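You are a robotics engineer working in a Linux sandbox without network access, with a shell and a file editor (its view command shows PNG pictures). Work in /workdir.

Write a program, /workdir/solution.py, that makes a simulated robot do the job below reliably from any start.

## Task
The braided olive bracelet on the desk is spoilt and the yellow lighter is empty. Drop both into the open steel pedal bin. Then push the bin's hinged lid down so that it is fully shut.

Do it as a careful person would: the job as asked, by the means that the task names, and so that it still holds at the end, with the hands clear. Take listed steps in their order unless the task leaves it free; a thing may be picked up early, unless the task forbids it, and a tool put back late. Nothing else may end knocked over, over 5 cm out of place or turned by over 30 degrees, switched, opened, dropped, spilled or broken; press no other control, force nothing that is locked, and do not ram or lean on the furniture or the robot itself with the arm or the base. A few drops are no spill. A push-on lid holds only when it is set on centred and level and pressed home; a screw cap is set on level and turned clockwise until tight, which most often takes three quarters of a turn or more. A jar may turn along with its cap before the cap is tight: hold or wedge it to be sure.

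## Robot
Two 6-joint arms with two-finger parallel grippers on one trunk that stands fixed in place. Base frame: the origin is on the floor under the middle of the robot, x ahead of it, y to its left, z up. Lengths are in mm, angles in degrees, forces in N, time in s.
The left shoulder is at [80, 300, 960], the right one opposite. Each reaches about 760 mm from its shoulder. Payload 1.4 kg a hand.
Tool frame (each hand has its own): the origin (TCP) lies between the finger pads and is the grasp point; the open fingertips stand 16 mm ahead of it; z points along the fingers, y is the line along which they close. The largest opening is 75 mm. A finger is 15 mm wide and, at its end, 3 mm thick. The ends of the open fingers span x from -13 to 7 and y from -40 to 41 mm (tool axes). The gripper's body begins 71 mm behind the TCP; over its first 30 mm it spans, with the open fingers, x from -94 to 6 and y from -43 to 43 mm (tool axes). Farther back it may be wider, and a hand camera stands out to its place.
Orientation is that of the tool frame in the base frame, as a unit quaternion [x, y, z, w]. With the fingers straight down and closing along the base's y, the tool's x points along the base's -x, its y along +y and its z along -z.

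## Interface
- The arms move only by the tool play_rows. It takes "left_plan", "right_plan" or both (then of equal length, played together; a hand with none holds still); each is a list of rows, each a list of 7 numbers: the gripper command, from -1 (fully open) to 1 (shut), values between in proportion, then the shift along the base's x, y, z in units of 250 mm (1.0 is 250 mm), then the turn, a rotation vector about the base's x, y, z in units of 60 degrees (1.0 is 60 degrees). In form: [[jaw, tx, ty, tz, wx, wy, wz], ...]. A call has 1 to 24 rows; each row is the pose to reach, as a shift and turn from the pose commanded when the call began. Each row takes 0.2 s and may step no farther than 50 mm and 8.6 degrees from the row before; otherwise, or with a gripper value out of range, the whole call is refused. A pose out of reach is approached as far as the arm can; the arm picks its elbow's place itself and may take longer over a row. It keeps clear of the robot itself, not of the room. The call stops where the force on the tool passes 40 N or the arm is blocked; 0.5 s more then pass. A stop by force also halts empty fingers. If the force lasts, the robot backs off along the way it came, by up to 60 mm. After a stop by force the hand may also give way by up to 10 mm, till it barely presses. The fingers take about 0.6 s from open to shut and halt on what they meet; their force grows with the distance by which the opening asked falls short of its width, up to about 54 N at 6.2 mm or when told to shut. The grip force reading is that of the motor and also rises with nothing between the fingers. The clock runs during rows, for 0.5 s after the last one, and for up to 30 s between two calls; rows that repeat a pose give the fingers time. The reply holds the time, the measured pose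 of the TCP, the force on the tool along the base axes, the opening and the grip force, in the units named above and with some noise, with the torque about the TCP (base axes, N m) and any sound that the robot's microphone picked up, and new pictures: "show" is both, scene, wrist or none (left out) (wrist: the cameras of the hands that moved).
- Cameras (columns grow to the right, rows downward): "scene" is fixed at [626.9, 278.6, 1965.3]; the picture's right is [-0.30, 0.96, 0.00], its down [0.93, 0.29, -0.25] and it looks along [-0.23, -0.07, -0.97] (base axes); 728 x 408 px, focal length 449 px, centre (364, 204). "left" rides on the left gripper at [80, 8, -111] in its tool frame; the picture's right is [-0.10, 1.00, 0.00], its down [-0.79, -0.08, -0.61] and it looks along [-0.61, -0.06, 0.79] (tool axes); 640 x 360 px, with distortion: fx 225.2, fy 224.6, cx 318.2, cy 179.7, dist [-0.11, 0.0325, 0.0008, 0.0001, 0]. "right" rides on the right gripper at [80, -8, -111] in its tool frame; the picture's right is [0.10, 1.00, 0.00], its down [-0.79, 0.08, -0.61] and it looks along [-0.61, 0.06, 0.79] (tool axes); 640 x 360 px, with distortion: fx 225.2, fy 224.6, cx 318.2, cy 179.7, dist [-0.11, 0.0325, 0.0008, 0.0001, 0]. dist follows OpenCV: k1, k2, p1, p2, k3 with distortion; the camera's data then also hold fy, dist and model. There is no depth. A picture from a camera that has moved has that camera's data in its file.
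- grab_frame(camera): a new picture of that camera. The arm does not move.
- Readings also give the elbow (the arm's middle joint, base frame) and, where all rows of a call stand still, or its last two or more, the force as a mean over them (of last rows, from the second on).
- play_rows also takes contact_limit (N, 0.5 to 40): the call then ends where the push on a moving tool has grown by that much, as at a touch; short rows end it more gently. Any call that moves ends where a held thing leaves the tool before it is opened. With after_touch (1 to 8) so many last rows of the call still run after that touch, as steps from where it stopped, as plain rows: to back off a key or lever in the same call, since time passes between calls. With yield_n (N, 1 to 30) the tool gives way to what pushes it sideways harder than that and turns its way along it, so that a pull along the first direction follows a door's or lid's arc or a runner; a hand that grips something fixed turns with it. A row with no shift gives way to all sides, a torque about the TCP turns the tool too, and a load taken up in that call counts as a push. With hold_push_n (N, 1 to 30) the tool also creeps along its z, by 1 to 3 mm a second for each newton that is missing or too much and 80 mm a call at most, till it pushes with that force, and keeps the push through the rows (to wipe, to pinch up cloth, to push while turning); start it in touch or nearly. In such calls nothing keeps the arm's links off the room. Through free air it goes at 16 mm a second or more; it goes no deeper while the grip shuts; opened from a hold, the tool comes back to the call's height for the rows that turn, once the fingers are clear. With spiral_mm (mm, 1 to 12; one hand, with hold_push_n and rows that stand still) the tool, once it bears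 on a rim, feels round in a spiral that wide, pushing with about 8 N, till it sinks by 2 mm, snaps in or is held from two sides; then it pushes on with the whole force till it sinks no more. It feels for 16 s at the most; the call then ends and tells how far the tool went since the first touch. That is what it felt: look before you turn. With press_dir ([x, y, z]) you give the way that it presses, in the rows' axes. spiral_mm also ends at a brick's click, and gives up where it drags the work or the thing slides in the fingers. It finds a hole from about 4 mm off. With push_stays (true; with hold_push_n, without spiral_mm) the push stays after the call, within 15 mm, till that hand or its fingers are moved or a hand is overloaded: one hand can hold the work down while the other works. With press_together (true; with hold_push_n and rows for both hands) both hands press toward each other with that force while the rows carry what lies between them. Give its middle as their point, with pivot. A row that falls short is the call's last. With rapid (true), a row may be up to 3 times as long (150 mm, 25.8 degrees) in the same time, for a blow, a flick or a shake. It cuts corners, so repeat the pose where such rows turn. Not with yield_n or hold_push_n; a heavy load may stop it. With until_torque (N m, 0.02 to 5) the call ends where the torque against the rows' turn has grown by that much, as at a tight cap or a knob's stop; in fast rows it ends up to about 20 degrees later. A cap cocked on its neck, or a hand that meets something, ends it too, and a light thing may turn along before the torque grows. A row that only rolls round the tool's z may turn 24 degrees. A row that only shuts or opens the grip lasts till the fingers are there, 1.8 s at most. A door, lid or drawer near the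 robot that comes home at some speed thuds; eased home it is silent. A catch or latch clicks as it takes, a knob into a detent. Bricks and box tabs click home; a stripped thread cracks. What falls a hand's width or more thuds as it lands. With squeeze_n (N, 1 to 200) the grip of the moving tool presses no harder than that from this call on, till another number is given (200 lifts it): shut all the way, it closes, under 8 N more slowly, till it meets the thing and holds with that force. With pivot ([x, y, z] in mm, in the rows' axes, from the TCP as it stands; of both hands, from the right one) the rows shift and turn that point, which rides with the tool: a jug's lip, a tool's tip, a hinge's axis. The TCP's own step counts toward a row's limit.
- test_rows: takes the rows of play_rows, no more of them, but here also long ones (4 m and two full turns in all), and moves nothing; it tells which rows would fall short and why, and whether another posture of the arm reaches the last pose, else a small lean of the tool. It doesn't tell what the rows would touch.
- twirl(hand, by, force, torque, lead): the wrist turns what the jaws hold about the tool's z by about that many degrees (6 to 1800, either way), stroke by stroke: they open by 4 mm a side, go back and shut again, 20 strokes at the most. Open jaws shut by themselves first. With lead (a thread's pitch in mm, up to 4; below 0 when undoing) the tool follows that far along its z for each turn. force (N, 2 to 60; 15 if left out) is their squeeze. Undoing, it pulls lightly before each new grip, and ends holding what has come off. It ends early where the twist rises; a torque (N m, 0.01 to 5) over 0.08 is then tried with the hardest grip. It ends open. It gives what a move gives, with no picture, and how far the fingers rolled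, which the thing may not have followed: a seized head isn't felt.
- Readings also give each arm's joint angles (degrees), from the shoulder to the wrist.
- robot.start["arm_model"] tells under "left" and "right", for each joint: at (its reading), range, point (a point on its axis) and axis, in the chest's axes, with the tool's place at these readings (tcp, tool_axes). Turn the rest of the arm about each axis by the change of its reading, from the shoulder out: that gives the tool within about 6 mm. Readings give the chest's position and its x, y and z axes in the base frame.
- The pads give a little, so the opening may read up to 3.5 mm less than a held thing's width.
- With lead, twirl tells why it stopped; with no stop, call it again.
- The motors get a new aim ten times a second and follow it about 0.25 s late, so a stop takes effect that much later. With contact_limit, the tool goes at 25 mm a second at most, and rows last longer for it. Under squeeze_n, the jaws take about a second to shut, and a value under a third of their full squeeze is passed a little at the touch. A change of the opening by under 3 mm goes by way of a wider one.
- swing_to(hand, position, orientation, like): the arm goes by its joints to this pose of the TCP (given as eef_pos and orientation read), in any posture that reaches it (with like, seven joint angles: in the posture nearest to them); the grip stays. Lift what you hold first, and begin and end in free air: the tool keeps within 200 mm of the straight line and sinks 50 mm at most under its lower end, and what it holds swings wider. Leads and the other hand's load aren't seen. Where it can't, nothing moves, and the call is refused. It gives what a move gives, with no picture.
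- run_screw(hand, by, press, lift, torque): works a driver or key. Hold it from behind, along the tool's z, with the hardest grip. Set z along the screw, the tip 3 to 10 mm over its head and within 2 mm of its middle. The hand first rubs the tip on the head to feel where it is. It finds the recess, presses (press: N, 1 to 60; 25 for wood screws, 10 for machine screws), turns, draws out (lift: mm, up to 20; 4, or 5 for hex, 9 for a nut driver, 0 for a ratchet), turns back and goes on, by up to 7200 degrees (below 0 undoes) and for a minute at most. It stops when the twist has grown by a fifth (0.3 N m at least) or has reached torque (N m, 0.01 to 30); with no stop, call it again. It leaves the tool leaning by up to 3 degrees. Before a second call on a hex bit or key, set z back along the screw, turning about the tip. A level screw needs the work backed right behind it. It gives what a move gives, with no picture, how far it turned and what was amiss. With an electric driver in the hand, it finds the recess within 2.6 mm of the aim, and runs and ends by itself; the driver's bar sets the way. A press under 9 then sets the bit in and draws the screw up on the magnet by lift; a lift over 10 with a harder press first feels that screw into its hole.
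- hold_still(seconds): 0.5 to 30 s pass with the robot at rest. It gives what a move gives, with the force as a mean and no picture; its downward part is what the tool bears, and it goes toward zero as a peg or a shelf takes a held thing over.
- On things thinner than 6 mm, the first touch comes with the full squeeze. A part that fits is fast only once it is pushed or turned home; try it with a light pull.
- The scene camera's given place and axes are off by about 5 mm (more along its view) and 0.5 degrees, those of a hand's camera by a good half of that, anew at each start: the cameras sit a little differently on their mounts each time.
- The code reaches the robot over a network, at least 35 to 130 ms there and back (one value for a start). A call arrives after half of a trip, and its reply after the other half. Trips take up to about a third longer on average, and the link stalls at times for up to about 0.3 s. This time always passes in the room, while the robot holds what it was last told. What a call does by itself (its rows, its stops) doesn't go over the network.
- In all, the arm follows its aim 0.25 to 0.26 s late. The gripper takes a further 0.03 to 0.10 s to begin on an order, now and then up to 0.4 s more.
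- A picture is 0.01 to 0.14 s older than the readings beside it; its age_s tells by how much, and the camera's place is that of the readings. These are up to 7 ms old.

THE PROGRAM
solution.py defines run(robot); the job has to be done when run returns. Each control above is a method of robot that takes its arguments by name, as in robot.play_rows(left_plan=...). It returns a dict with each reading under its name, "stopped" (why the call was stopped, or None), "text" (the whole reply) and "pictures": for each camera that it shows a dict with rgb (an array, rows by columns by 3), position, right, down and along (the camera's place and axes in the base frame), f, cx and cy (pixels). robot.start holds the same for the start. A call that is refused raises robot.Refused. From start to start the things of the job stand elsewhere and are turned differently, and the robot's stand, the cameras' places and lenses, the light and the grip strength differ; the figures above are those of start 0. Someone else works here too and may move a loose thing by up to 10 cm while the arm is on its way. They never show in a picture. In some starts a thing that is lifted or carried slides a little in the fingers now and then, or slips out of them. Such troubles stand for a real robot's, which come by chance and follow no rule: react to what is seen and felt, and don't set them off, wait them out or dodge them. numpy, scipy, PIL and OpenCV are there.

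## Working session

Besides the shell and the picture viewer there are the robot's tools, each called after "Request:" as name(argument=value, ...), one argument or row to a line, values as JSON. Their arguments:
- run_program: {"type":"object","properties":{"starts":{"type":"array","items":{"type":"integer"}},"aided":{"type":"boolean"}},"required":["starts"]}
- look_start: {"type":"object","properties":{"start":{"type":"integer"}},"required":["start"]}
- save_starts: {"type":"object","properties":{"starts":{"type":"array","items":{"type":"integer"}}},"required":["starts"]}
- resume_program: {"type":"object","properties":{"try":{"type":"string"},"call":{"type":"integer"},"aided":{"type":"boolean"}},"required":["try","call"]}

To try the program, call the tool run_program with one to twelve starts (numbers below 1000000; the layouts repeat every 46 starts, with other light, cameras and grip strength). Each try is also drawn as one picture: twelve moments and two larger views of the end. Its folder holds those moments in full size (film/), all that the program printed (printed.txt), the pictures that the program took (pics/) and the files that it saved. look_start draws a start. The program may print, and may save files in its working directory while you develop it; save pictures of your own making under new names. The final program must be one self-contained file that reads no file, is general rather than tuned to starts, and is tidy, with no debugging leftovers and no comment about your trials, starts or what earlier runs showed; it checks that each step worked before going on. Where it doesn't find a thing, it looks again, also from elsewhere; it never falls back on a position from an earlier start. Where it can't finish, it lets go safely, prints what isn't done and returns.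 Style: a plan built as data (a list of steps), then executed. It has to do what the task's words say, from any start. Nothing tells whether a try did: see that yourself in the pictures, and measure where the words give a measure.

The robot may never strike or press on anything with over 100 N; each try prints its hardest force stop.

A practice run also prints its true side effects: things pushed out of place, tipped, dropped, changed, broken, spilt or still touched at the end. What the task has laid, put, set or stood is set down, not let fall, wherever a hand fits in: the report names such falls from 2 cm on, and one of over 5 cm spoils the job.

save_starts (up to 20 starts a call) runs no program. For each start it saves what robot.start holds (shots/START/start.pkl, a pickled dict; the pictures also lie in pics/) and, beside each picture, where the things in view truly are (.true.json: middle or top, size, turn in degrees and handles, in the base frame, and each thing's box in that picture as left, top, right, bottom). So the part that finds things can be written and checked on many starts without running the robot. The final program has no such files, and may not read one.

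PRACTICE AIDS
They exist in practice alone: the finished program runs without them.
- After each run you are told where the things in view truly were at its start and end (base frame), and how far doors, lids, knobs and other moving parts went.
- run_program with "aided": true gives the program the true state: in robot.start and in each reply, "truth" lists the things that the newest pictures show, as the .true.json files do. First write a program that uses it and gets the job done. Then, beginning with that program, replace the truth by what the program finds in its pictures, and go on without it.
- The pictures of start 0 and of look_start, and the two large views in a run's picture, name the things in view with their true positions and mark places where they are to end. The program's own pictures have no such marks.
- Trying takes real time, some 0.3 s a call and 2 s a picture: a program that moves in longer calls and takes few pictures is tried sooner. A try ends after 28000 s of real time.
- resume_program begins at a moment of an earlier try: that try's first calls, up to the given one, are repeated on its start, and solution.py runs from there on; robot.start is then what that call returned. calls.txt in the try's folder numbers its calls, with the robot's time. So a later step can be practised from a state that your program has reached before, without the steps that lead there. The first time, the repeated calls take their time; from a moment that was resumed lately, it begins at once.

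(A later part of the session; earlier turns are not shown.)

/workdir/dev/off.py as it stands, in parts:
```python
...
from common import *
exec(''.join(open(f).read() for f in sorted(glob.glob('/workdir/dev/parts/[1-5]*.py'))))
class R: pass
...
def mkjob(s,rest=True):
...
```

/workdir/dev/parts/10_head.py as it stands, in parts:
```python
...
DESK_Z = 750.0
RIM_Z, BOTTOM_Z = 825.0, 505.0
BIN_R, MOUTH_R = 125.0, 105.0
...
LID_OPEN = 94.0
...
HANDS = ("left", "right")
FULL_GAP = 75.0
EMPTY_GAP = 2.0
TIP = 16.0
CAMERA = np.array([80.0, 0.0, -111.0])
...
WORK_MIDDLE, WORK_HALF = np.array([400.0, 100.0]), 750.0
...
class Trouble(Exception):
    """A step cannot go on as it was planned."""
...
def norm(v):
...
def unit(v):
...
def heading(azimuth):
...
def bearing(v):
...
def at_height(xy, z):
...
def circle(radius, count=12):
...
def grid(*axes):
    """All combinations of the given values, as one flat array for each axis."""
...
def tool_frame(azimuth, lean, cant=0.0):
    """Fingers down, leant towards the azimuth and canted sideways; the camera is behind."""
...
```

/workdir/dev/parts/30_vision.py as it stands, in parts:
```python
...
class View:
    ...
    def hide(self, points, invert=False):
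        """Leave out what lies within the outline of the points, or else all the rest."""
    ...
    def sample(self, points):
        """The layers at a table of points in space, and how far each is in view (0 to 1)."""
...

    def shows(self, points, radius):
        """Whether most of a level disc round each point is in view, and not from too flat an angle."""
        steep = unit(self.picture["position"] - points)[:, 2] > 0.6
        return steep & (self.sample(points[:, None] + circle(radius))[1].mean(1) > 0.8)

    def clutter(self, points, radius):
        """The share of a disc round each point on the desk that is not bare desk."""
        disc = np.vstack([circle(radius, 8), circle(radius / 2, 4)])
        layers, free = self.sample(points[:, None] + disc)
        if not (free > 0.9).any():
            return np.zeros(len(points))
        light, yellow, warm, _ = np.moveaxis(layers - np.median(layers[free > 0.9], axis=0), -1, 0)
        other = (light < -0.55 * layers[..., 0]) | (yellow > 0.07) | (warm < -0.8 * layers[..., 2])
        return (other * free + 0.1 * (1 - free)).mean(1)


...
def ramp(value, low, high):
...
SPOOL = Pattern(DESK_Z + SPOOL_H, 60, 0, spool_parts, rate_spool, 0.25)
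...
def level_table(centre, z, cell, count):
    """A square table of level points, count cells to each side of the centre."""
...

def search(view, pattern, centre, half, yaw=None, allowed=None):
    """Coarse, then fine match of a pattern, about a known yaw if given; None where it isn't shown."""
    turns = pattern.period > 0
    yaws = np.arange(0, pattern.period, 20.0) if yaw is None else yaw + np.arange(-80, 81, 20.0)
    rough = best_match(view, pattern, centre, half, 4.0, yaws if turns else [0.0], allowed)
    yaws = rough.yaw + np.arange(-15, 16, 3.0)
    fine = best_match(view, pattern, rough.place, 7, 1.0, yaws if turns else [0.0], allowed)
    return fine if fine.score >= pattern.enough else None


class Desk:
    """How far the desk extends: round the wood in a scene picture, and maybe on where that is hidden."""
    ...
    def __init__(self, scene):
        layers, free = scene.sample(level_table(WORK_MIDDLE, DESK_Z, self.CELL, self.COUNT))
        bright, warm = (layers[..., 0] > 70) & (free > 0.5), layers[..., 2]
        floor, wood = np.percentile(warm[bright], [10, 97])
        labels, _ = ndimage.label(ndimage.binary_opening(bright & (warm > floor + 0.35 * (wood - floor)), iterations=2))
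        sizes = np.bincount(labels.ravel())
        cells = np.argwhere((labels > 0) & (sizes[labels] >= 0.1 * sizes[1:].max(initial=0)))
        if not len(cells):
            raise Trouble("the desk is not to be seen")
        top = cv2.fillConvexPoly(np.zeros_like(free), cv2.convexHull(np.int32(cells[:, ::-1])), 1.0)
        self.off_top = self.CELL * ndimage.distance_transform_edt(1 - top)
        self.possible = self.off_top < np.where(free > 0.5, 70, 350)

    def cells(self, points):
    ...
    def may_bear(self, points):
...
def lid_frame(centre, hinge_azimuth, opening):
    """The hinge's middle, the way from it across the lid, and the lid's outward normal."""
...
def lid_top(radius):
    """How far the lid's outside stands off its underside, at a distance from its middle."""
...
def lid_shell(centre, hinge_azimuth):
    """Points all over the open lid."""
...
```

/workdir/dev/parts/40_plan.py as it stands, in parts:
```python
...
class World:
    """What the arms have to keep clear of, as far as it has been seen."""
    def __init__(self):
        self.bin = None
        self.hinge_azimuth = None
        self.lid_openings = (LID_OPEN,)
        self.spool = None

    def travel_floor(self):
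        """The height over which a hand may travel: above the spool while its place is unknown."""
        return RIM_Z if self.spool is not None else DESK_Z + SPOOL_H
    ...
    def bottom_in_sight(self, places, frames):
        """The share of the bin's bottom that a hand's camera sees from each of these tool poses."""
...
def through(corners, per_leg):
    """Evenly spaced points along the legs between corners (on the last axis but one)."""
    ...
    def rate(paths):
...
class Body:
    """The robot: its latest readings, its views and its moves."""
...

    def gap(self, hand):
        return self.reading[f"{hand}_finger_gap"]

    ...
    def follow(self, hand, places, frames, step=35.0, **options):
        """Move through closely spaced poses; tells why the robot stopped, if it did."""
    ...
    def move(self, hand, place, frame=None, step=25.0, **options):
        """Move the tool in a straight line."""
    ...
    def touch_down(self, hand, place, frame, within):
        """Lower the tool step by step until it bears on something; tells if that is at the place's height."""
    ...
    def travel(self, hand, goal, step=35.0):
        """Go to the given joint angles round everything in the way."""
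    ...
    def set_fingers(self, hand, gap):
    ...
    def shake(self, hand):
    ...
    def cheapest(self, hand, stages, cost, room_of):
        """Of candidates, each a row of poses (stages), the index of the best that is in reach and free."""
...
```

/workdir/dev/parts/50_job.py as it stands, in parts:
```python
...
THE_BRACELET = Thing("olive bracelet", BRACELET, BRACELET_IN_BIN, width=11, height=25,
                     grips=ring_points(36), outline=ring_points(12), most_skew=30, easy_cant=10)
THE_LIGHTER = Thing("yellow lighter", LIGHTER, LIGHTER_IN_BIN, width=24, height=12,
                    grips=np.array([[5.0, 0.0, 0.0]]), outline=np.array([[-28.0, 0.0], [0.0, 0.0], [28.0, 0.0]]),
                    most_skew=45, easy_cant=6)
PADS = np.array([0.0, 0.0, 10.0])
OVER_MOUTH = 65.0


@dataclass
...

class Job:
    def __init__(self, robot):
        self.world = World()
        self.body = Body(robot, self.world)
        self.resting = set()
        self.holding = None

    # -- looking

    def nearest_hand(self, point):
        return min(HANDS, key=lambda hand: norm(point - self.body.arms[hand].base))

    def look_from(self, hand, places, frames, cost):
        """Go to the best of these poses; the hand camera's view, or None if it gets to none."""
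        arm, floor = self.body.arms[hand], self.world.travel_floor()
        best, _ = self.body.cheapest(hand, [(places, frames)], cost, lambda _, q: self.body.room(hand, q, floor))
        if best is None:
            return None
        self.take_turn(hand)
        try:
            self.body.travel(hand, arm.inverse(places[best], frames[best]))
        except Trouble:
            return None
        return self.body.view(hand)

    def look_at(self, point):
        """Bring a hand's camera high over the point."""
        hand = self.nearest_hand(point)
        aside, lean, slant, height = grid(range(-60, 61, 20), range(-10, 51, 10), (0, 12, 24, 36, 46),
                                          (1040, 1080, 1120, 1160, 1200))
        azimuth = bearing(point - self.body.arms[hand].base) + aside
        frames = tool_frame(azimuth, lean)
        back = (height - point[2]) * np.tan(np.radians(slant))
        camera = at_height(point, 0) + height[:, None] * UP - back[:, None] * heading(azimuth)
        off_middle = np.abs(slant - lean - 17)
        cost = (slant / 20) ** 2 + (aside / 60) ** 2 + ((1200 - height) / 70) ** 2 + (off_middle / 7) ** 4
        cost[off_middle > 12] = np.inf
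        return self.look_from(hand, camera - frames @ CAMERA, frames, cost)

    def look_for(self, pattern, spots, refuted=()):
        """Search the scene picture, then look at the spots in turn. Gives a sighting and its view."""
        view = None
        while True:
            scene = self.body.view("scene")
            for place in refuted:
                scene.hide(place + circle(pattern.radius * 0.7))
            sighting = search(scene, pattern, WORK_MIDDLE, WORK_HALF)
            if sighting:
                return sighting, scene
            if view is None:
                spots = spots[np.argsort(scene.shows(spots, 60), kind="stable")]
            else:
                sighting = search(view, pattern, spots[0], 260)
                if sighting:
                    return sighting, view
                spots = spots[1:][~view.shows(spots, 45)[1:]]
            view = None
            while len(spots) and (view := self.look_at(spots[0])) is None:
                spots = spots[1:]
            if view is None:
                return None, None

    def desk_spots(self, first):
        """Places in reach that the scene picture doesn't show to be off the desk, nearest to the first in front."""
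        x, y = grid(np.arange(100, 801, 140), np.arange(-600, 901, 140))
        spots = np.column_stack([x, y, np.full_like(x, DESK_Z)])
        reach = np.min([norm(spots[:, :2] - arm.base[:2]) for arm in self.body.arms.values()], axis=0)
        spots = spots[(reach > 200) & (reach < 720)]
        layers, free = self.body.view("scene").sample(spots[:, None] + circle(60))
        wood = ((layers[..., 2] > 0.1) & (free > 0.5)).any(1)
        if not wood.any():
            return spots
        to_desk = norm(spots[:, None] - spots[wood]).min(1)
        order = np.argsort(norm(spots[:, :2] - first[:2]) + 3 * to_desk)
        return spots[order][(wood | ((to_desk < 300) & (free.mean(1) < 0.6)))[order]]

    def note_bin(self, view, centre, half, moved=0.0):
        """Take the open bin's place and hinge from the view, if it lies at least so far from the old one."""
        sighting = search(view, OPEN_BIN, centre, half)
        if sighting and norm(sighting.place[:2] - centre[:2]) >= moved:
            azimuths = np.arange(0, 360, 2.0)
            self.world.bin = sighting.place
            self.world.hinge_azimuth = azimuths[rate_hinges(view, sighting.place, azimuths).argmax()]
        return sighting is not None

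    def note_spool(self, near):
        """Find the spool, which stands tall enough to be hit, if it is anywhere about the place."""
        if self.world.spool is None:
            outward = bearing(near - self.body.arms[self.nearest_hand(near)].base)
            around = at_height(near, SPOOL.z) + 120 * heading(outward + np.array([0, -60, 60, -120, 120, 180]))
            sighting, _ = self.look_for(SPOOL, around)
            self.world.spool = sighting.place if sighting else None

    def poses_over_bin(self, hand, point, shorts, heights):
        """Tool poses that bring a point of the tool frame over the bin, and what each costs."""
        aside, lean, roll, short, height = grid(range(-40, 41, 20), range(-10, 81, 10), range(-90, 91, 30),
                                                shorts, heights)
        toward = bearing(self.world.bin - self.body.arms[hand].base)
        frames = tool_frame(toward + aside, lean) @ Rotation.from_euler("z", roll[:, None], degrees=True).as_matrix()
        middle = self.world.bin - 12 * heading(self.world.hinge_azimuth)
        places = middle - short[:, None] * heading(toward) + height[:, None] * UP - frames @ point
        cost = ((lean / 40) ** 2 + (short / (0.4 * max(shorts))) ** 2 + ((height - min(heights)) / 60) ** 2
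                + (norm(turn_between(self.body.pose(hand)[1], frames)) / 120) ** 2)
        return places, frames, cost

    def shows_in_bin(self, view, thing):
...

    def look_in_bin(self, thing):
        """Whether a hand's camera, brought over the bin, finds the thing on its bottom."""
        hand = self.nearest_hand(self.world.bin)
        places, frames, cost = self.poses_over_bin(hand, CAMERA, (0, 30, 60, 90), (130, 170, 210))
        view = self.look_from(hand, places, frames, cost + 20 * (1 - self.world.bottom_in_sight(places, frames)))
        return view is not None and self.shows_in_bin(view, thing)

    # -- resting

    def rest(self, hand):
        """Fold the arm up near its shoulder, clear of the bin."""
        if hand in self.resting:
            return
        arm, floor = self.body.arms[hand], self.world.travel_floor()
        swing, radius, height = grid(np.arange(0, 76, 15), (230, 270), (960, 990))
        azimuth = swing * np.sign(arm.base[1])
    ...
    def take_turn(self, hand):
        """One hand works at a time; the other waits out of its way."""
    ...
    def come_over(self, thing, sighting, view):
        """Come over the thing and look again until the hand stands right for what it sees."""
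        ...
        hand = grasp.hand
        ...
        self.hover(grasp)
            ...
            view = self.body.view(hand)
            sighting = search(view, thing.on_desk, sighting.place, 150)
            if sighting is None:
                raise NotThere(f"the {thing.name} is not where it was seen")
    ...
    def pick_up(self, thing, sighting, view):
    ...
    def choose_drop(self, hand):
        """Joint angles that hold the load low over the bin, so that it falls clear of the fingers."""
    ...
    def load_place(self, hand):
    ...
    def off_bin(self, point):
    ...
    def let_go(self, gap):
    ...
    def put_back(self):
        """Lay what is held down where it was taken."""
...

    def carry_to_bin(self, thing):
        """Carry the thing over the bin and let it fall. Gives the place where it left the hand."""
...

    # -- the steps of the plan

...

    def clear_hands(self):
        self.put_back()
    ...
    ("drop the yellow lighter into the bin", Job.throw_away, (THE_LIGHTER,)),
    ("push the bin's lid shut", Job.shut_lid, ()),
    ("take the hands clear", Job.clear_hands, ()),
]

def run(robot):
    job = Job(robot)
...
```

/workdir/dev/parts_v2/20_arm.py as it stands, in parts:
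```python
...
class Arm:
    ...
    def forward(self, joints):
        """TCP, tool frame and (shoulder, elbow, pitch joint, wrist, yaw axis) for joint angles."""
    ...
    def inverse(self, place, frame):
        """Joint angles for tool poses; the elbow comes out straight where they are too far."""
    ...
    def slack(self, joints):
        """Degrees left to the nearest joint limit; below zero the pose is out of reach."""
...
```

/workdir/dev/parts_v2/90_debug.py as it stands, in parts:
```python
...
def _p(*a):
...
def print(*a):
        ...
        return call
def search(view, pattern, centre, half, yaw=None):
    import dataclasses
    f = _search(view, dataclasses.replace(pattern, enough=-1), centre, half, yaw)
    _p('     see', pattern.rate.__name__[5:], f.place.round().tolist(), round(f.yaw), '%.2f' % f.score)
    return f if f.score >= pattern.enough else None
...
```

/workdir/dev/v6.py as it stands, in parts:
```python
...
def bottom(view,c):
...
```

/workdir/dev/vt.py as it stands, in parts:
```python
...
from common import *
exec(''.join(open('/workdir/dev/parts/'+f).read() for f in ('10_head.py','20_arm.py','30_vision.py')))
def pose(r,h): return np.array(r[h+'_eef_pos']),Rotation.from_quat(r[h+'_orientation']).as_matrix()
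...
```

View /workdir/view/desk.png

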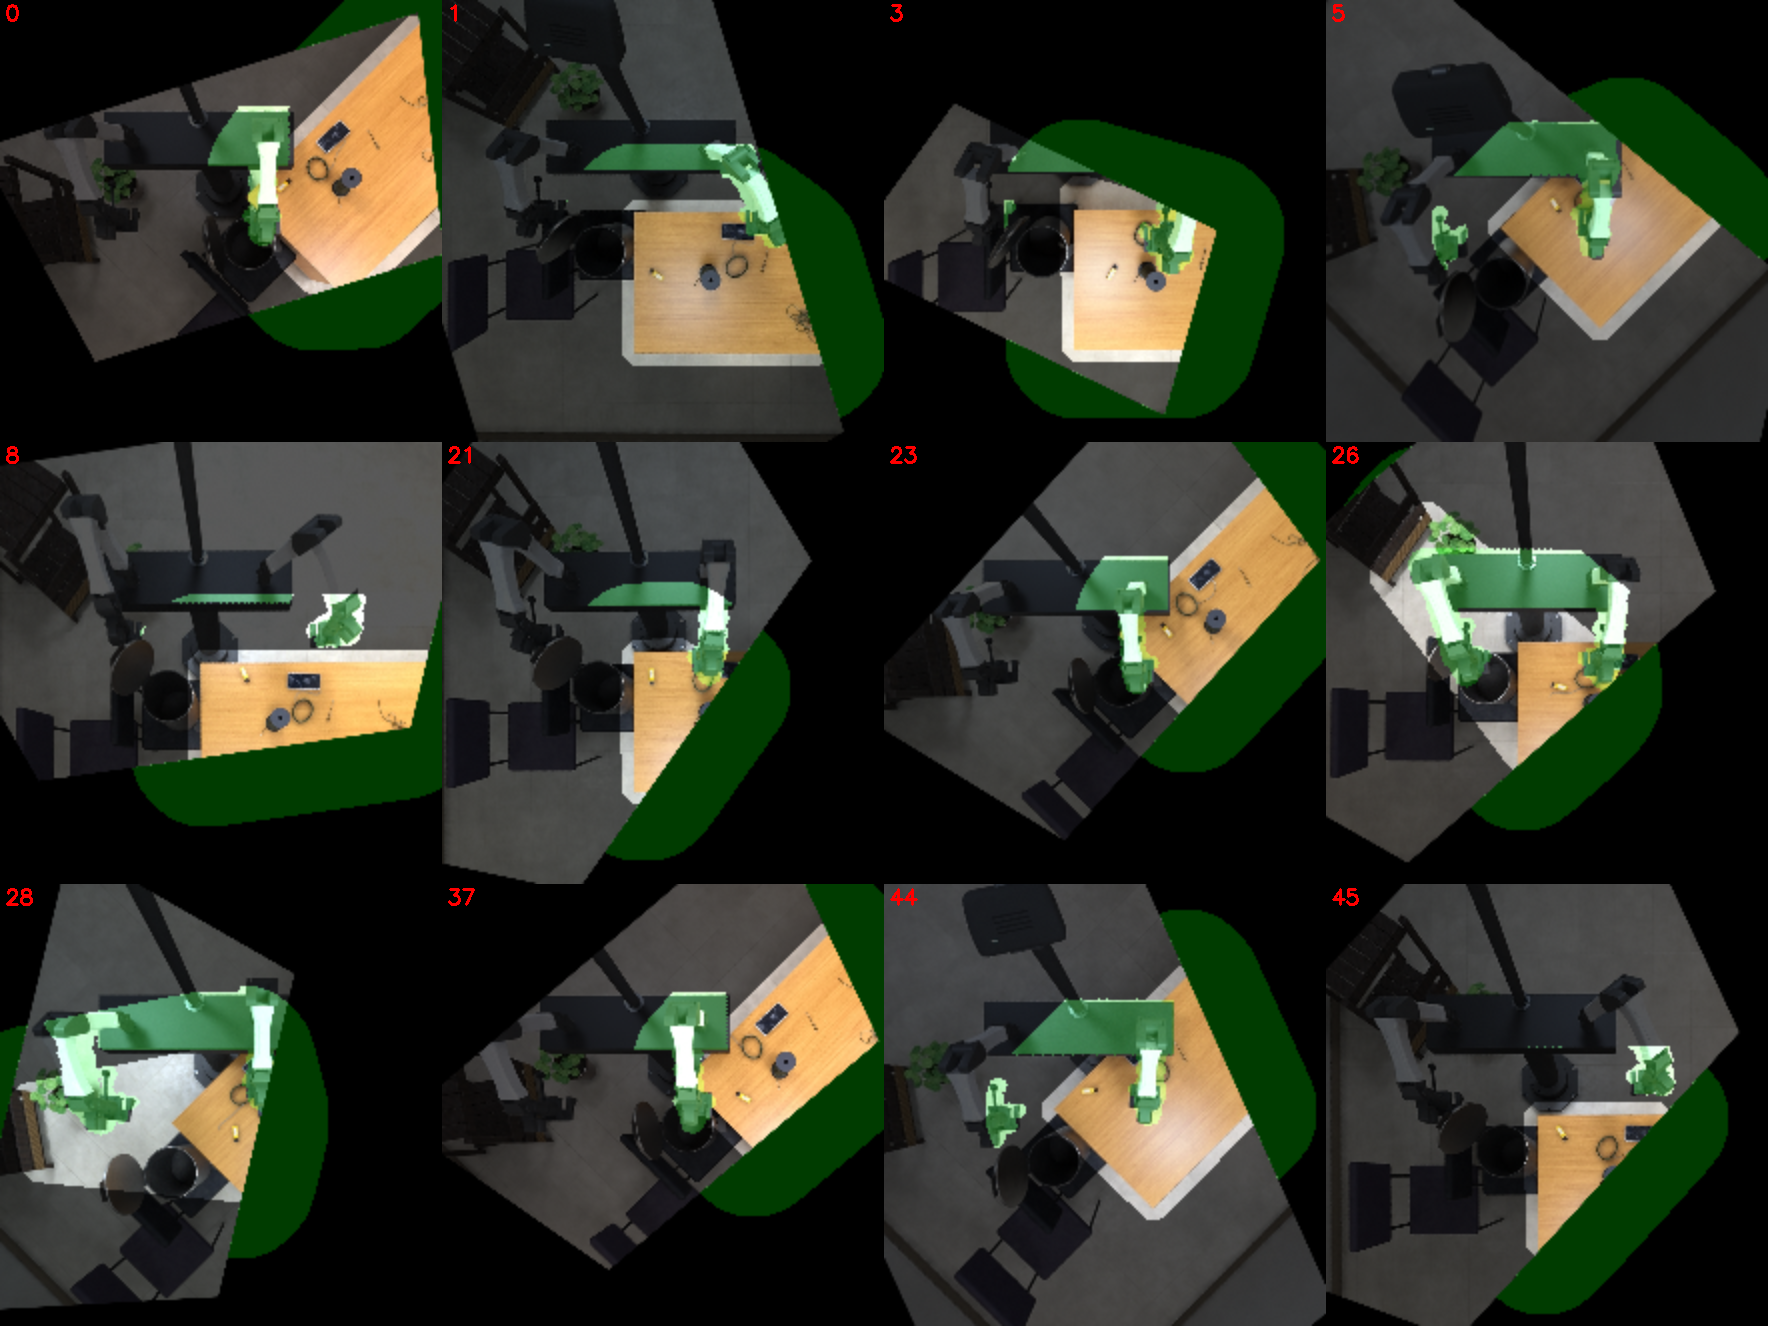

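```bash
cd /workdir/dev; python3 - <<'E'
def sub(fn,a,b,n=1):
    s=open(fn).read(); assert s.count(a)==n,(fn,a,s.count(a)); open(fn,'w').write(s.replace(a,b))
def between(fn,a,b,new):
    s=open(fn).read(); assert s.count(a)==1,(a,s.count(a)); i=s.index(a); k=s.index(b,i); open(fn,'w').write(s[:i]+new+s[k:])
H,V,P,J='parts/10_head.py','parts/30_vision.py','parts/40_plan.py','parts/50_job.py'
sub(V,'''        bright, warm = (layers[..., 0] > 70) & (free > 0.5), layers[..., 2]
        floor, wood = np.percentile(warm[bright], [10, 97])
        labels, _ = ndimage.label(ndimage.binary_opening(bright & (warm > floor + 0.35 * (wood - floor)), iterations=2))
''','''        light, _, warm, red = np.moveaxis(layers, -1, 0)
        bright = (light > 70) & (free > 0.5)
        grey, orange = np.percentile(warm[bright], [10, 97])
        wood = bright & (warm > grey + 0.35 * (orange - grey)) & (red > 0)
        labels, _ = ndimage.label(ndimage.binary_opening(wood, iterations=2))
''')
sub(P,'''        self.spool = None

''','''        self.spool = None
        self.desk = None

''')
sub(P,'''    def gap(self, hand):
''','''    def heard_thud(self):
        return "thud" in str(self.reading.get("heard"))

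    def gap(self, hand):
''')
between(J,'class Job:','    def look_at(','''class Job:
    def __init__(self, robot):
        self.world = World()
        self.body = Body(robot, self.world)
        self.resting = set()
        self.holding = None
        self.refuted = []
        self.dropped = set()

    # -- looking

    def nearest_hand(self, point):
        return min(HANDS, key=lambda hand: norm(point - self.body.arms[hand].base))

    def look_from(self, offers):
        """Go to the best of the (places, frames, costs) offered for each hand; its camera's view, or None."""
        floor, options = self.world.travel_floor(), []
        for hand, (places, frames, cost) in offers.items():
            best, total = self.body.cheapest(hand, [(places, frames)], cost,
                                             lambda _, q, hand=hand: self.body.room(hand, q, floor))
            if best is not None:
                options.append((total, hand, self.body.arms[hand].inverse(places[best], frames[best])))
        for _, hand, joints in sorted(options):
            with suppress(Trouble):
                self.take_turn(hand)
                self.body.travel(hand, joints)
                return self.body.view(hand)
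        return None

''')
between(J,'        return self.look_from(hand, camera - frames','    def note_bin(','''        return self.look_from({hand: (camera - frames @ CAMERA, frames, cost)})

    def survey(self):
        """A new scene picture, in which a shift of the open bin or of the spool is noted."""
        scene, world = self.body.view("scene"), self.world
        self.note_bin(scene, world.bin, 120, moved=25)
        centre, half = (WORK_MIDDLE, WORK_HALF) if world.spool is None else (world.spool, 120)
        spool = search(scene, SPOOL, centre, half, allowed=world.desk.may_bear)
        if spool:
            world.spool = spool.place
        return scene

    def search_desk(self, view, pattern, centre, half):
        """Search the desk, but not the bin beside it, the spool's foot or the places of wrong sightings."""
        world = self.world
        view.hide(np.vstack([at_height(world.bin, z) + circle(BIN_R, 24) for z in (DESK_Z, RIM_Z)]))
        view.hide(lid_shell(world.bin, world.hinge_azimuth))
        barred = [(world.bin, BIN_R)] + [(place, 45) for place in (*self.refuted, world.spool) if place is not None]

        def allowed(points):
            clear = [norm((points - place)[..., :2]) > radius for place, radius in barred]
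            return np.all([world.desk.may_bear(points), *clear], axis=0)

        return search(view, pattern, centre, half, allowed=allowed)

    def look_for(self, pattern, spots):
        """Search the scene picture, then look at the spots in turn. Gives a sighting and its view."""
        view = None
        while True:
            scene = self.survey()
            sighting = self.search_desk(scene, pattern, WORK_MIDDLE, WORK_HALF)
            if sighting:
                return sighting, scene
            if view is None:
                spots = spots[np.argsort(scene.shows(spots, 60), kind="stable")] if len(spots) else spots
            else:
                sighting = self.search_desk(view, pattern, spots[0], 260)
                if sighting:
                    return sighting, view
                spots = spots[1:][~view.shows(spots, 45)[1:]]
            view = None
            while len(spots) and (view := self.look_at(spots[0])) is None:
                spots = spots[1:]
            if view is None:
                return None, None

    def desk_spots(self, first):
        """Places in reach that may be on the desk; those near the first and surely on the desk in front."""
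        desk = self.world.desk
        spots = level_table(WORK_MIDDLE, DESK_Z, 120, 6).reshape(-1, 3)
        reach = np.min([norm(spots[:, :2] - arm.base[:2]) for arm in self.body.arms.values()], axis=0)
        spots = spots[desk.may_bear(spots) & (reach > 200) & (reach < 720) & (spots[:, 0] > 0)]
        return spots[np.argsort(norm(spots[:, :2] - first[:2]) + 3 * desk.off_top[desk.cells(spots)])]

''')
between(J,'    def look_in_bin(','    # -- resting','''    def look_in_bin(self, thing):
        """Whether a hand's camera, brought over the bin, finds the thing on its bottom."""
        offers = {}
        for hand in HANDS:
            places, frames, cost = self.poses_over_bin(hand, CAMERA, (0, 30, 60, 90), (130, 170, 210))
            offers[hand] = places, frames, cost + 40 * (1 - self.world.bottom_in_sight(places, frames))
        view = self.look_from(offers)
        return view is not None and self.shows_in_bin(view, thing)

''')
sub(J,'''            sighting = search(view, thing.on_desk, sighting.place, 150)
''','''            sighting = self.search_desk(view, thing.on_desk, sighting.place, 150)
''')
between(J,'    def carry_to_bin(','    # -- the steps of the plan','''    def carry_to_bin(self):
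        """Carry the load over the bin and let it fall. Gives the place where it left the hand."""
        body, hand = self.body, self.holding.hand
        for _ in range(4):
            self.survey()
            where = self.load_place(hand)
            if body.gap(hand) < EMPTY_GAP or self.off_bin(where) < OVER_MOUTH:
                self.let_go(FULL_GAP)
                return where
            body.travel(hand, self.choose_drop(hand), step=30)
        raise Trouble("the hand doesn't get over the bin")

    def see_fallen(self, thing, hand):
        """Make sure that the thing has left the hand: it is heard or seen to land, or the fingers shut on nothing."""
        body = self.body
        if body.heard_thud() or self.shows_in_bin(body.view(hand), thing):
            return True
        for _ in range(3):
            body.shake(hand)
            body.set_fingers(hand, 0)
            empty = body.gap(hand) < EMPTY_GAP
            body.set_fingers(hand, FULL_GAP)
            if empty:
                return True
        return False

    # -- shutting the lid

    def choose_push(self, arc):
        """The hand, and its poses from off the lid's outside on along the arc of openings."""
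        world = self.world
        openings, off_lid = [arc[0], *arc], [50] + [0] * len(arc)
        radius, aside, turn, lean_from, lean_to = grid((110, 140, 170, 200), (-40, 0, 40), range(-60, 61, 20),
                                                       range(5, 81, 15), range(0, 71, 10))
        top = lid_top(np.hypot(radius - BIN_R, aside))
        options = []
        for hand in HANDS:
            azimuth = bearing(world.bin - self.body.arms[hand].base) + turn
            stages, facing = [], []
            for opening, off in zip(openings, off_lid):
                hinge, across, outward = lid_frame(world.bin, world.hinge_azimuth, opening)
                tips = (hinge + radius[:, None] * across + aside[:, None] * np.cross(across, outward)
                        + (top + off)[:, None] * outward)
                frames = tool_frame(azimuth, lean_to + (lean_from - lean_to) * ramp(opening, arc[-1], arc[0]))
                stages.append((tips - TIP * frames[:, :, 2], frames))
                facing.append(-frames[:, :, 2] @ outward)
            cost = (3 * (1 - np.min(facing, axis=0)) + (aside / 50) ** 2 + ((radius - 180) / 60) ** 2
                    + ((lean_from - lean_to) / 60) ** 2 + (turn / 80) ** 2)
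            best, total = self.body.cheapest(hand, stages, cost, lambda k, q, hand=hand: self.body.room(
                hand, q, RIM_Z - 15, gap=0, lid_openings=[openings[k]], touching=True))
            if best is not None:
                options.append((total, hand, np.array([p[best] for p, _ in stages]),
                                np.array([f[best] for _, f in stages])))
        if not options:
            raise Trouble("no hand can get at the lid's outside")
        return min(options, key=lambda option: option[0])[1:]

    def push_along(self, hand, places, frames):
        """Take the shut fingers to the first of these poses and slowly through the others; False at a stop."""
        body, arm = self.body, self.body.arms[hand]
        joints = arm.inverse(places, frames)
        self.take_turn(hand)
        body.set_fingers(hand, 0)
        return not (body.travel(hand, joints[0]) or body.follow(hand, *arm.forward(through(joints, 20))[:2], step=12))

    def lid_stands_open(self):
        self.clear_hands()
        stands_open = self.note_bin(self.body.view("scene"), self.world.bin, 120)
        if stands_open:
            self.world.lid_openings = (LID_OPEN,)
        return stands_open

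''')
between(J,'        scene = self.body.view("scene")\n        self.note_bin(scene, self.world.bin, 40)','    def clear_hands(','''        scene = self.body.view("scene")
        self.note_bin(scene, self.world.bin, 40)
        self.world.desk = Desk(scene)

    def throw_away(self, thing):
        """Find the thing, pick it up and drop it into the bin, until it is no longer on the desk."""
        last_seen, left_hand_at_bin, self.refuted = self.world.bin, False, []
        for _ in range(10):
            spots = [] if thing.name in self.dropped else self.desk_spots(last_seen)
            sighting, view = self.look_for(thing.on_desk, spots)
            if sighting is None:
                if thing.name in self.dropped:
                    return
                if left_hand_at_bin:
                    print(f"Unsure: the {thing.name} slipped out at the bin and is seen neither in it nor on the desk.")
                    self.dropped.add(thing.name)
                    return
                if not self.refuted:
                    raise Trouble(f"the {thing.name} is not to be seen on the desk")
                self.refuted = []
                continue
            try:
                self.note_spool(sighting.place)
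                self.pick_up(thing, sighting, view)
                self.dropped.discard(thing.name)
                hand = self.holding.hand
                last_seen, self.refuted = self.carry_to_bin(), []
                left_hand_at_bin = self.off_bin(last_seen) < 1.5 * BIN_R
                if self.off_bin(last_seen) < OVER_MOUTH:
                    if not self.see_fallen(thing, hand):
                        raise Trouble(f"the {thing.name} is caught in the fingers")
                    self.dropped.add(thing.name)
                elif left_hand_at_bin and self.look_in_bin(thing):
                    self.dropped.add(thing.name)
                else:
                    print(f"Trying again: the {thing.name} has slipped out of the fingers.")
            except Trouble as trouble:
                print(f"Trying again: {trouble}.")
                self.put_back()
                if isinstance(trouble, NotThere):
                    self.refuted.append(sighting.place)
        raise Trouble(f"the {thing.name} could not be brought to the bin")

    def check_desk(self, *things):
        """With the hands out of the way, see that nothing has fallen back onto the desk."""
        for thing in things:
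            self.clear_hands()
            self.throw_away(thing)

    def tip_lid(self):
        """Push the open lid over from behind."""
        for _ in range(3):
            if self.push_along(*self.choose_push(TIPPING)):
                self.world.lid_openings = PRESSING
            if not self.lid_stands_open():
                self.world.lid_openings = PRESSING
                return
        raise Trouble("the lid still stands open")

    def press_lid(self):
        """Follow the lid down from above, until the fingers feel it lie on the rim."""
        for _ in range(3):
            hand, places, frames = self.choose_push(PRESSING)
            self.push_along(hand, places[:-1], frames[:-1])
            felt_shut = self.body.touch_down(hand, places[-1], frames[-1], 15)
            self.body.move(hand, places[1], frames[1])
            if self.lid_stands_open():
                self.tip_lid()
            elif felt_shut:
                return
        raise Trouble("the lid does not lie fully shut")

''')
sub(J,'''    ("push the bin's lid shut", Job.shut_lid, ()),
''','''    ("see that neither is left on the desk", Job.check_desk, (THE_BRACELET, THE_LIGHTER)),
    ("push the bin's lid over", Job.tip_lid, ()),
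    ("press the lid fully shut", Job.press_lid, ()),
''')
sub(J,'''OVER_MOUTH = 65.0
''','''OVER_MOUTH = 65.0
TIPPING, PRESSING = (LID_OPEN, 80, 65, 50, 35), (35, 20, 8, 0)
''')
D='parts/90_debug.py'
sub(D,'''def search(view, pattern, centre, half, yaw=None):''','''def search(view, pattern, centre, half, yaw=None, allowed=None):''')
sub(D,'''centre, half, yaw)
    _p('     see',''','''centre, half, yaw, allowed)
    _p('     see',''')
sub(D,'''def run(robot):''','''_cp = Job.choose_push
def _push(self, arc):
    h, p, f = _cp(self, arc); q = self.body.arms[h].inverse(p, f)
    _p('     push', h, 'elbow', q[[0, -1], 2].round().tolist(), 'lean', np.degrees(np.arccos(-f[[0, -1], 2, 2])).round().tolist()); return h, p, f
Job.choose_push = _push
def run(robot):''')
E
python3 d1.py; cat > o2.py <<'E'
from off import *
seen=set()
for s in range(46):
    j,d,T=mkjob(s); key=tuple((j.world.bin[:2]/10).round())
    if key in seen: continue
    seen.add(key); o=[]
    for arc in (TIPPING,PRESSING):
        try: h,p,f=j.choose_push(arc); q=j.body.arms[h].inverse(p,f)
        except Trouble: o.append('NONE'); continue
        hinge=lid_frame(j.world.bin,j.world.hinge_azimuth,0)[0]
        room=min(j.body.room(h,qq,RIM_Z-15,gap=0,lid_openings=[a],touching=True) for qq,a in zip(q,[arc[0],*arc]))
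        fac=[np.degrees(np.arccos(-ff[:,2]@lid_frame(j.world.bin,j.world.hinge_azimuth,a)[2])) for ff,a in zip(f[1:],arc)]
        o.append('%s elbow %3d %3d lean %2d %2d slack %2d room %d r %d face %d %d'%(h[0],*q[[0,-1],2],*np.degrees(np.arccos(-f[[0,-1],2,2])),j.body.arms[h].slack(q).min(),room,norm(p[-1]+TIP*f[-1][:,2]-hinge),fac[0],fac[-1]))
    print('%2d'%s,j.world.bin[:2].round(),round(j.world.hinge_azimuth),' | '.join(o))
E
python3 o2.py
```

```text
 0 [516. 233.] -80 r elbow  50  38 lean 65 70 slack 11 room 36 r 178 face 30 35 | l elbow  46  74 lean 50 30 slack 13 room 40 r 173 face 35 30
 1 [ 530. -200.] -125 r elbow  80  86 lean 65 60 slack  5 room 40 r 202 face 29 25 | r elbow  66  44 lean 34 20 slack 28 room 40 r 173 face 13 20
 2 [ 480. -150.] -125 r elbow 111 105 lean 65 60 slack  9 room 35 r 202 face 32 27 | r elbow  55  59 lean 19 19 slack 16 room 40 r 173 face 21 19
 4 [ 530. -150.] -125 r elbow  85  82 lean 65 60 slack  5 room 40 r 202 face 29 25 | r elbow  75  49 lean 34 20 slack 32 room 42 r 145 face 21 20
 5 [ 658. -120.] -80 r elbow  46  72 lean 65 60 slack 24 room 11 r 206 face 67 50 | r elbow  48  51 lean 50 40 slack 32 room 38 r 178 face 43 40
 6 [ 580. -150.] -125 r elbow 120  81 lean 80 60 slack  8 room 41 r 202 face 23 28 | r elbow  60  50 lean 34 29 slack 34 room 42 r 145 face 21 29
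23 [481. 198.] -80 r elbow  40  36 lean 65 70 slack  9 room 36 r 202 face 30 35 | l elbow  55  84 lean 50 29 slack 15 room 38 r 173 face 38 29
25 [587. 233.] -80 r elbow  75  32 lean 80 70 slack 16 room 32 r 178 face 37 43 | l elbow  49  76 lean 50 40 slack 33 room 36 r 202 face 45 40
26 [ 480. -200.] -125 r elbow  91 103 lean 65 60 slack  0 room 37 r 173 face 29 25 | r elbow  57  65 lean 19 19 slack 15 room 40 r 173 face 17 19
28 [ 729. -120.] -80 r elbow  43  61 lean 80 70 slack 20 room 9 r 206 face 65 59 | r elbow  47  37 lean 65 50 slack 21 room 31 r 178 face 55 50
29 [ 658. -191.] -80 r elbow  41  78 lean 65 60 slack 24 room 9 r 206 face 73 54 | r elbow  53  61 lean 50 40 slack 37 room 36 r 178 face 47 40
43 [552. 198.] -80 r elbow  43  40 lean 65 70 slack 11 room 35 r 178 face 32 36 | l elbow  45  82 lean 35 29 slack 18 room 39 r 178 face 39 29
45 [ 630. -100.] -125 r elbow 113  59 lean 80 60 slack 15 room 43 r 202 face 20 27 | r elbow  67  40 lean 50 40 slack 24 room 41 r 145 face 27 40
```

```bash
cd /workdir/dev; cat > ed.py <<'E'
def sub(fn,a,b,n=1):
    s=open(fn).read(); assert s.count(a)==n,(fn,a,s.count(a)); open(fn,'w').write(s.replace(a,b))
def between(fn,a,b,new):
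    s=open(fn).read(); assert s.count(a)==1,(a,s.count(a)); i=s.index(a); k=s.index(b,i); open(fn,'w').write(s[:i]+new+s[k:])
H,A,V,P,J,D=['/workdir/dev/parts/'+f for f in ('10_head.py','20_arm.py','30_vision.py','40_plan.py','50_job.py','90_debug.py')]
E
python3 - <<'E'
from ed import *
between(J,'    def survey(self):','    def search_desk(','''    def survey(self):
        """A new scene picture, in which a shift of the open bin or of the spool is noted."""
        scene = self.body.view("scene")
        self.note_bin(scene, self.world.bin, 120, moved=25)
        self.note_spool(scene, WORK_MIDDLE, WORK_HALF)
        return scene

    def views(self, spots):
        """The scene, then a hand's view of each spot not yet seen; with each, the square to search."""
        scene = self.survey()
        yield scene, WORK_MIDDLE, WORK_HALF
        spots = sorted(spots, key=lambda spot: scene.shows(spot, 60))
        while spots:
            spot = spots.pop(0)
            view = self.look_at(spot)
            if view is not None:
                yield self.survey(), WORK_MIDDLE, WORK_HALF
                yield view, spot, 260
                spots = [other for other in spots if not view.shows(other, 45)]

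''')
between(J,'    def look_for(self','    def desk_spots(','''    def look_for(self, pattern, spots):
        """The first sighting on the desk, and the view that it is from."""
        for view, centre, half in self.views(spots):
            sighting = self.search_desk(view, pattern, centre, half)
            if sighting:
                return sighting, view
        return None, None

''')
between(J,'    def note_spool(self','    def poses_over_bin(','''    def note_spool(self, view, centre, half):
        """Take the spool's place from the view; once it is known, only from near there."""
        if self.world.spool is not None:
            centre, half = self.world.spool, 120
        sighting = search(view, SPOOL, centre, half, allowed=self.world.desk.may_bear)
        if sighting:
            self.world.spool = sighting.place

    def find_spool(self, near):
        """Find the spool, which stands tall enough to be hit, if it is anywhere about the place."""
        outward = bearing(near - self.body.arms[self.nearest_hand(near)].base)
        views = self.views(at_height(near, SPOOL.z) + 120 * heading(outward + np.array([0, -60, 60, -120, 120, 180])))
        while self.world.spool is None and (found := next(views, None)):
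            self.note_spool(*found)

''')
sub(J,'self.note_spool(sighting.place)','self.find_spool(sighting.place)')
between(V,'    def shows(self','    def clutter(','''    def shows(self, point, radius):
        """Whether most of a level disc round the point is in view, and not from too flat an angle."""
        steep = unit(self.picture["position"] - point)[2] > 0.6
        return steep and self.sample(point + circle(radius)[None])[1].mean() > 0.8

''')
between(J,'    def lid_stands_open(','    # -- the steps','''    def lid_stands_open(self):
        """With the hands out of the way, whether the scene picture shows the bin's mouth."""
        self.clear_hands()
        stands_open = self.note_bin(self.body.view("scene"), self.world.bin, 120)
        self.world.lid_openings = (LID_OPEN,) if stands_open else PRESSING
        return stands_open

''')
sub(J,'''            if not self.lid_stands_open():
                self.world.lid_openings = PRESSING
                return
''','''            if not self.lid_stands_open():
                return
''')
E
cat > summ.py <<'E'
import sys,glob,re
for run in sorted(glob.glob('/workdir/runs/'+sys.argv[1])):
    print('==',run.split('/')[-1]); out=[]
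    for l in open(run+'/dbg.txt'):
        l=l.strip()
        if l.startswith('#'):
            if 'stopped' in l or 'reach' in l: out.append('\n  '+l[:170]+'\n  ')
            elif 'look_from' in l and 'grab' in l: out.append('LOOK')
            elif 'set_fingers<pick_up' in l: out.append('GAP'+re.findall(r'gap (\S+)',l)[0])
            elif 'shake' in l: out.append('shake')
            if 'thud' in l: out.append('THUD')
            last=l
        elif l.startswith('see'):
            m=re.match(r'see (\S+) (\S) \[(.*?), (.*?), .*\] (\S+) (\S+)',l); n=m[1]
            n={'bracelet':'br','lighter':'li','bracelet_in_bin':'brIN','lighter_in_bin':'liIN','spool':'sp'}.get(n,n)
            p=(float(m[3]),float(m[4])); sc=float(m[6])
            if n in ('bin','sp'):
                old=globals().get('o_'+n+run)
                if sc>(0.4 if n=='bin' else 0.25):
                    globals()['o_'+n+run]=p
                    if old and abs(old[0]-p[0])+abs(old[1]-p[1])<8: continue
                elif n=='sp' and sc<0.15: continue
            out.append('%s.%s(%d,%d)%s'%(m[2],n,*p,m[6]))
        elif l.startswith('grasp'):
            m=re.search(r'grasp (\w).*lean (\S+) cant (\S+) skew (\S+).*room (\S+)',l); out.append('G%s[l%s c%s s%s r%s]'%m.groups())
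        elif l.startswith('Done'): out.append('\n  ')
        elif l.startswith('touch'):
            m=re.match(r'touch (\w).*, (\S+)\] Fz (\S+)',l); out.append('<touch %s dz%d F%d>'%(m[1],float(m[2]),float(m[3])))
        else: out.append('<'+l.replace('.0','')+'>')
    print(re.sub(r'\n\s*\n','\n','  '+' '.join(out)))
E
python3 - <<'E'
from ed import *
sub(D,"""pattern.rate.__name__[5:], f.place""","""pattern.rate.__name__[5:], 'S' if view.free.shape[1] > 700 else 'w', f.place""")
E
bash build.sh; python3 -m pyflakes ../solution.py 2>/dev/null | head
```

```text
(no output)
```

Request:
run_program(
  starts=[25,3,8,23,29,35],
  aided=true,
)

```text
start 25: the program ran to its end; ended at 100 s after 62 calls; force stops 0; side effects: none; picture: runs/012_start25/film.png
truly, at the start (base frame, mm): olive bracelet with the bare white core middle [210.0, 630.0, 760.0], turned -45.0 degrees; pedal bin middle [587.0, 233.0, 652.0], turned -170.0 degrees; yellow lighter middle [296.0, 495.0, 756.0], turned 171.0 degrees; pedal bin lid middle [613.0, 88.0, 954.0], turned to 94.0 degrees (shut 0.0, open 94.0); lighter button middle [332.0, 496.0, 755.0], slid to -0.0 (shut 0.0, open 4.0); olive spool middle [304.0, 682.0, 818.0], turned -45.0 degrees
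truly, at the end (base frame, mm): pedal bin middle [587.0, 233.0, 652.0], turned -170.0 degrees; yellow lighter middle [582.0, 242.0, 510.0], turned -116.0 degrees; pedal bin lid middle [587.0, 234.0, 843.0], turned to -0.0 degrees (shut 0.0, open 94.0); olive spool middle [304.0, 682.0, 818.0], turned -45.0 degrees; loose spool end middle [362.0, 668.0, 755.0]; cracked phone middle [54.0, 640.0, 754.0], turned -47.0 degrees
truly, parts that move: pedal bin lid turns from 0 (shut) to 94 (open) degrees: 94 at the start, -0 to 94 on the way, -0 at the end; lighter button slides from 0 (shut) to 4 (open) mm: -0 at the start, -0 to -0 on the way, -0 at the end; pedal turns from 0 (shut) to 6 (open) degrees: -0 at the start, -0 to -0 on the way, -0 at the end

start 3: the program ran to its end; ended at 269 s after 206 calls; force stops 0; side effects: none; picture: runs/012_start3/film.png
truly, at the start (base frame, mm): olive bracelet with the bare white core middle [465.0, 303.0, 760.0], turned 174.0 degrees; pedal bin middle [530.0, -200.0, 652.0], turned 145.0 degrees; yellow lighter middle [654.0, 141.0, 756.0], turned -29.0 degrees; pedal bin lid middle [446.0, -321.0, 954.0], turned to 93.6 degrees (shut 0.0, open 94.0); bracelet tail middle [507.0, 414.0, 752.0]; cracked phone middle [441.0, 465.0, 754.0], turned -92.0 degrees; olive spool middle [647.0, 317.0, 818.0], turned -90.0 degrees; lighter button middle [619.0, 153.0, 755.0], slid to -0.0 (shut 0.0, open 4.0); loose spool end middle [678.0, 267.0, 755.0]; cord offcut middle [587.0, 597.0, 752.0]; cord offcut middle [624.0, 593.0, 752.0]
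truly, at the end (base frame, mm): olive bracelet with the bare white core middle [522.0, -258.0, 514.0], turned -4.0 degrees; pedal bin middle [530.0, -200.0, 652.0], turned 145.0 degrees; yellow lighter middle [654.0, 141.0, 756.0], turned -29.0 degrees; pedal bin lid middle [445.0, -322.0, 954.0], turned to 94.0 degrees (shut 0.0, open 94.0); cracked phone middle [441.0, 465.0, 754.0], turned -92.0 degrees; olive spool middle [647.0, 317.0, 818.0], turned -90.0 degrees; lighter button middle [619.0, 153.0, 755.0], slid to -0.0 (shut 0.0, open 4.0); loose spool end middle [678.0, 267.0, 755.0]
truly, parts that move: pedal bin lid turns from 0 (shut) to 94 (open) degrees: 93.6 at the start, 93.6 to 94 on the way, 94 at the end; lighter button slides from 0 (shut) to 4 (open) mm: -0 at the start, -0 to -0 on the way, -0 at the end; pedal turns from 0 (shut) to 6 (open) degrees: -0 at the start, -0 to -0 on the way, -0 at the end
Trying again: the olive bracelet is not where it was seen.
Trying again: the fingers don't get down to the desk.
Trying again: the fingers don't get down to the desk.
Trying again: the fingers don't get down to the desk.
Trying again: the fingers don't get down to the desk.
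Trying again: the fingers don't get down to the desk.
Trying again: the fingers don't get down to the desk.
Trying again: the fingers don't get down to the desk.
Trying again: the fingers don't get down to the desk.
Trying again: the fingers don't get down to the desk.
Trying again: the fingers don't get down to the desk.
Stopped: the yellow lighter could not be brought to the bin.
Not done: drop the yellow lighter into the bin; see that neither is left on the desk; push the bin's lid over; press the lid fully shut; take the hands clear.

start 8: the program ran to its end; ended at 103 s after 62 calls; force stops 0; side effects: none; picture: runs/012_start8/film.png
truly, at the start (base frame, mm): olive bracelet with the bare white core middle [641.0, 508.0, 760.0], turned -14.0 degrees; pedal bin middle [580.0, -150.0, 652.0], turned 145.0 degrees; yellow lighter middle [457.0, 219.0, 756.0], turned -158.0 degrees; pedal bin lid middle [495.0, -271.0, 954.0], turned to 94.0 degrees (shut 0.0, open 94.0); cracked phone middle [491.0, 515.0, 754.0], turned -92.0 degrees; bracelet tail middle [558.0, 523.0, 752.0]; cord offcut middle [637.0, 647.0, 752.0]; lighter button middle [488.0, 238.0, 755.0], slid to -0.0 (shut 0.0, open 4.0); olive spool middle [697.0, 367.0, 818.0], turned -90.0 degrees
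truly, at the end (base frame, mm): pedal bin middle [580.0, -150.0, 652.0], turned 145.0 degrees; yellow lighter middle [579.0, -192.0, 510.0], turned 166.0 degrees; pedal bin lid middle [581.0, -149.0, 843.0], turned to -0.0 degrees (shut 0.0, open 94.0); cracked phone middle [491.0, 515.0, 754.0], turned -92.0 degrees; olive spool middle [697.0, 367.0, 818.0], turned -90.0 degrees
truly, parts that move: pedal bin lid turns from 0 (shut) to 94 (open) degrees: 94 at the start, -0 to 94 on the way, -0 at the end; lighter button slides from 0 (shut) to 4 (open) mm: -0 at the start, -0 to -0 on the way, -0 at the end; phone side key slides from 0 (shut) to 2 (open) mm: -0 at the start, -0 to -0 on the way, -0 at the end; pedal turns from 0 (shut) to 6 (open) degrees: -0 at the start, -0 to -0 on the way, -0 at the end

start 23: the program ran to its end; ended at 114 s after 76 calls; force stops 0; side effects: none; picture: runs/012_start23/film.png
truly, at the start (base frame, mm): olive bracelet with the bare white core middle [97.0, 512.0, 760.0], turned -130.0 degrees; pedal bin middle [481.0, 198.0, 652.0], turned -170.0 degrees; yellow lighter middle [226.0, 414.0, 756.0], turned 38.0 degrees; pedal bin lid middle [507.0, 52.0, 954.0], turned to 94.0 degrees (shut 0.0, open 94.0); pedal middle [455.0, 346.0, 519.0], turned to -0.0 degrees (shut 0.0, open 6.0); loose spool end middle [256.0, 633.0, 755.0]; olive spool middle [198.0, 646.0, 818.0], turned -45.0 degrees; black chair middle [539.0, 164.0, 414.0], turned -135.0 degrees
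truly, at the end (base frame, mm): pedal bin middle [481.0, 198.0, 652.0], turned -170.0 degrees; yellow lighter middle [494.0, 204.0, 510.0], turned 51.0 degrees; pedal bin lid middle [481.0, 199.0, 843.0], turned to -0.0 degrees (shut 0.0, open 94.0); olive spool middle [198.0, 646.0, 818.0], turned -45.0 degrees; loose spool end middle [256.0, 633.0, 755.0]; cracked phone middle [-52.0, 605.0, 754.0], turned -47.0 degrees
truly, parts that move: pedal bin lid turns from 0 (shut) to 94 (open) degrees: 94 at the start, -0 to 94 on the way, -0 at the end; pedal turns from 0 (shut) to 6 (open) degrees: -0 at the start, -0 to -0 on the way, -0 at the end; lighter button slides from 0 (shut) to 4 (open) mm: -0 at the start, -0 to -0 on the way, -0 at the end
Trying again: the yellow lighter has slipped out of the fingers.

start 29: the program ran to its end; ended at 74 s after 48 calls; force stops 0; side effects: none; picture: runs/012_start29/film.png
truly, at the start (base frame, mm): olive bracelet with the bare white core middle [281.0, 206.0, 760.0], turned -45.0 degrees; pedal bin middle [658.0, -191.0, 652.0], turned -170.0 degrees; yellow lighter middle [523.0, 55.0, 756.0], turned -100.0 degrees; pedal bin lid middle [684.0, -337.0, 954.0], turned to 94.0 degrees (shut 0.0, open 94.0); olive spool middle [375.0, 257.0, 818.0], turned -45.0 degrees; loose spool end middle [432.0, 244.0, 755.0]; lighter button middle [523.0, 92.0, 755.0], slid to -0.0 (shut 0.0, open 4.0); bracelet tail middle [168.0, 260.0, 752.0]; cracked phone middle [125.0, 216.0, 754.0], turned -47.0 degrees
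truly, at the end (base frame, mm): olive bracelet with the bare white core middle [650.0, -250.0, 516.0], turned 21.0 degrees; pedal bin middle [658.0, -191.0, 652.0], turned -170.0 degrees; yellow lighter middle [598.0, -209.0, 522.0], turned -46.0 degrees; pedal bin lid middle [684.0, -337.0, 954.0], turned to 94.0 degrees (shut 0.0, open 94.0); olive spool middle [375.0, 257.0, 818.0], turned -45.0 degrees; loose spool end middle [432.0, 244.0, 755.0]; cracked phone middle [125.0, 216.0, 754.0], turned -47.0 degrees
truly, parts that move: pedal bin lid turns from 0 (shut) to 94 (open) degrees: 94 at the start, 94 to 94 on the way, 94 at the end; lighter button slides from 0 (shut) to 4 (open) mm: -0 at the start, -0 to -0 on the way, -0 at the end; phone side key slides from 0 (shut) to 2 (open) mm: -0 at the start, -0 to -0 on the way, -0 at the end; pedal turns from 0 (shut) to 6 (open) degrees: -0 at the start, -0 to -0 on the way, -0 at the end
Stopped: no hand can get at the lid's outside.
Not done: push the bin's lid over; press the lid fully shut; take the hands clear.

start 35: the program ran to its end; ended at 110 s after 71 calls; force stops 0; side effects: none; picture: runs/012_start35/film.png
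truly, at the start (base frame, mm): olive bracelet with the bare white core middle [661.0, 510.0, 760.0], turned -38.0 degrees; pedal bin middle [580.0, -150.0, 652.0], turned 145.0 degrees; yellow lighter middle [695.0, 188.0, 756.0], turned 101.0 degrees; pedal bin lid middle [495.0, -271.0, 954.0], turned to 94.0 degrees (shut 0.0, open 94.0); cracked phone middle [491.0, 515.0, 754.0], turned -92.0 degrees; bracelet tail middle [561.0, 528.0, 752.0]; cord offcut middle [637.0, 647.0, 752.0]; olive spool middle [697.0, 367.0, 818.0], turned -90.0 degrees
truly, at the end (base frame, mm): pedal bin middle [580.0, -150.0, 652.0], turned 145.0 degrees; yellow lighter middle [595.0, -160.0, 520.0], turned 108.0 degrees; pedal bin lid middle [581.0, -149.0, 843.0], turned to -0.0 degrees (shut 0.0, open 94.0); cracked phone middle [491.0, 515.0, 754.0], turned -92.0 degrees; olive spool middle [697.0, 367.0, 818.0], turned -90.0 degrees
truly, parts that move: pedal bin lid turns from 0 (shut) to 94 (open) degrees: 94 at the start, -0 to 94 on the way, -0 at the end; lighter button slides from 0 (shut) to 4 (open) mm: -0 at the start, -0 to -0 on the way, -0 at the end
Trying again: the yellow lighter is no longer under the hand.
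Trying again: the yellow lighter is not where it was seen.
```

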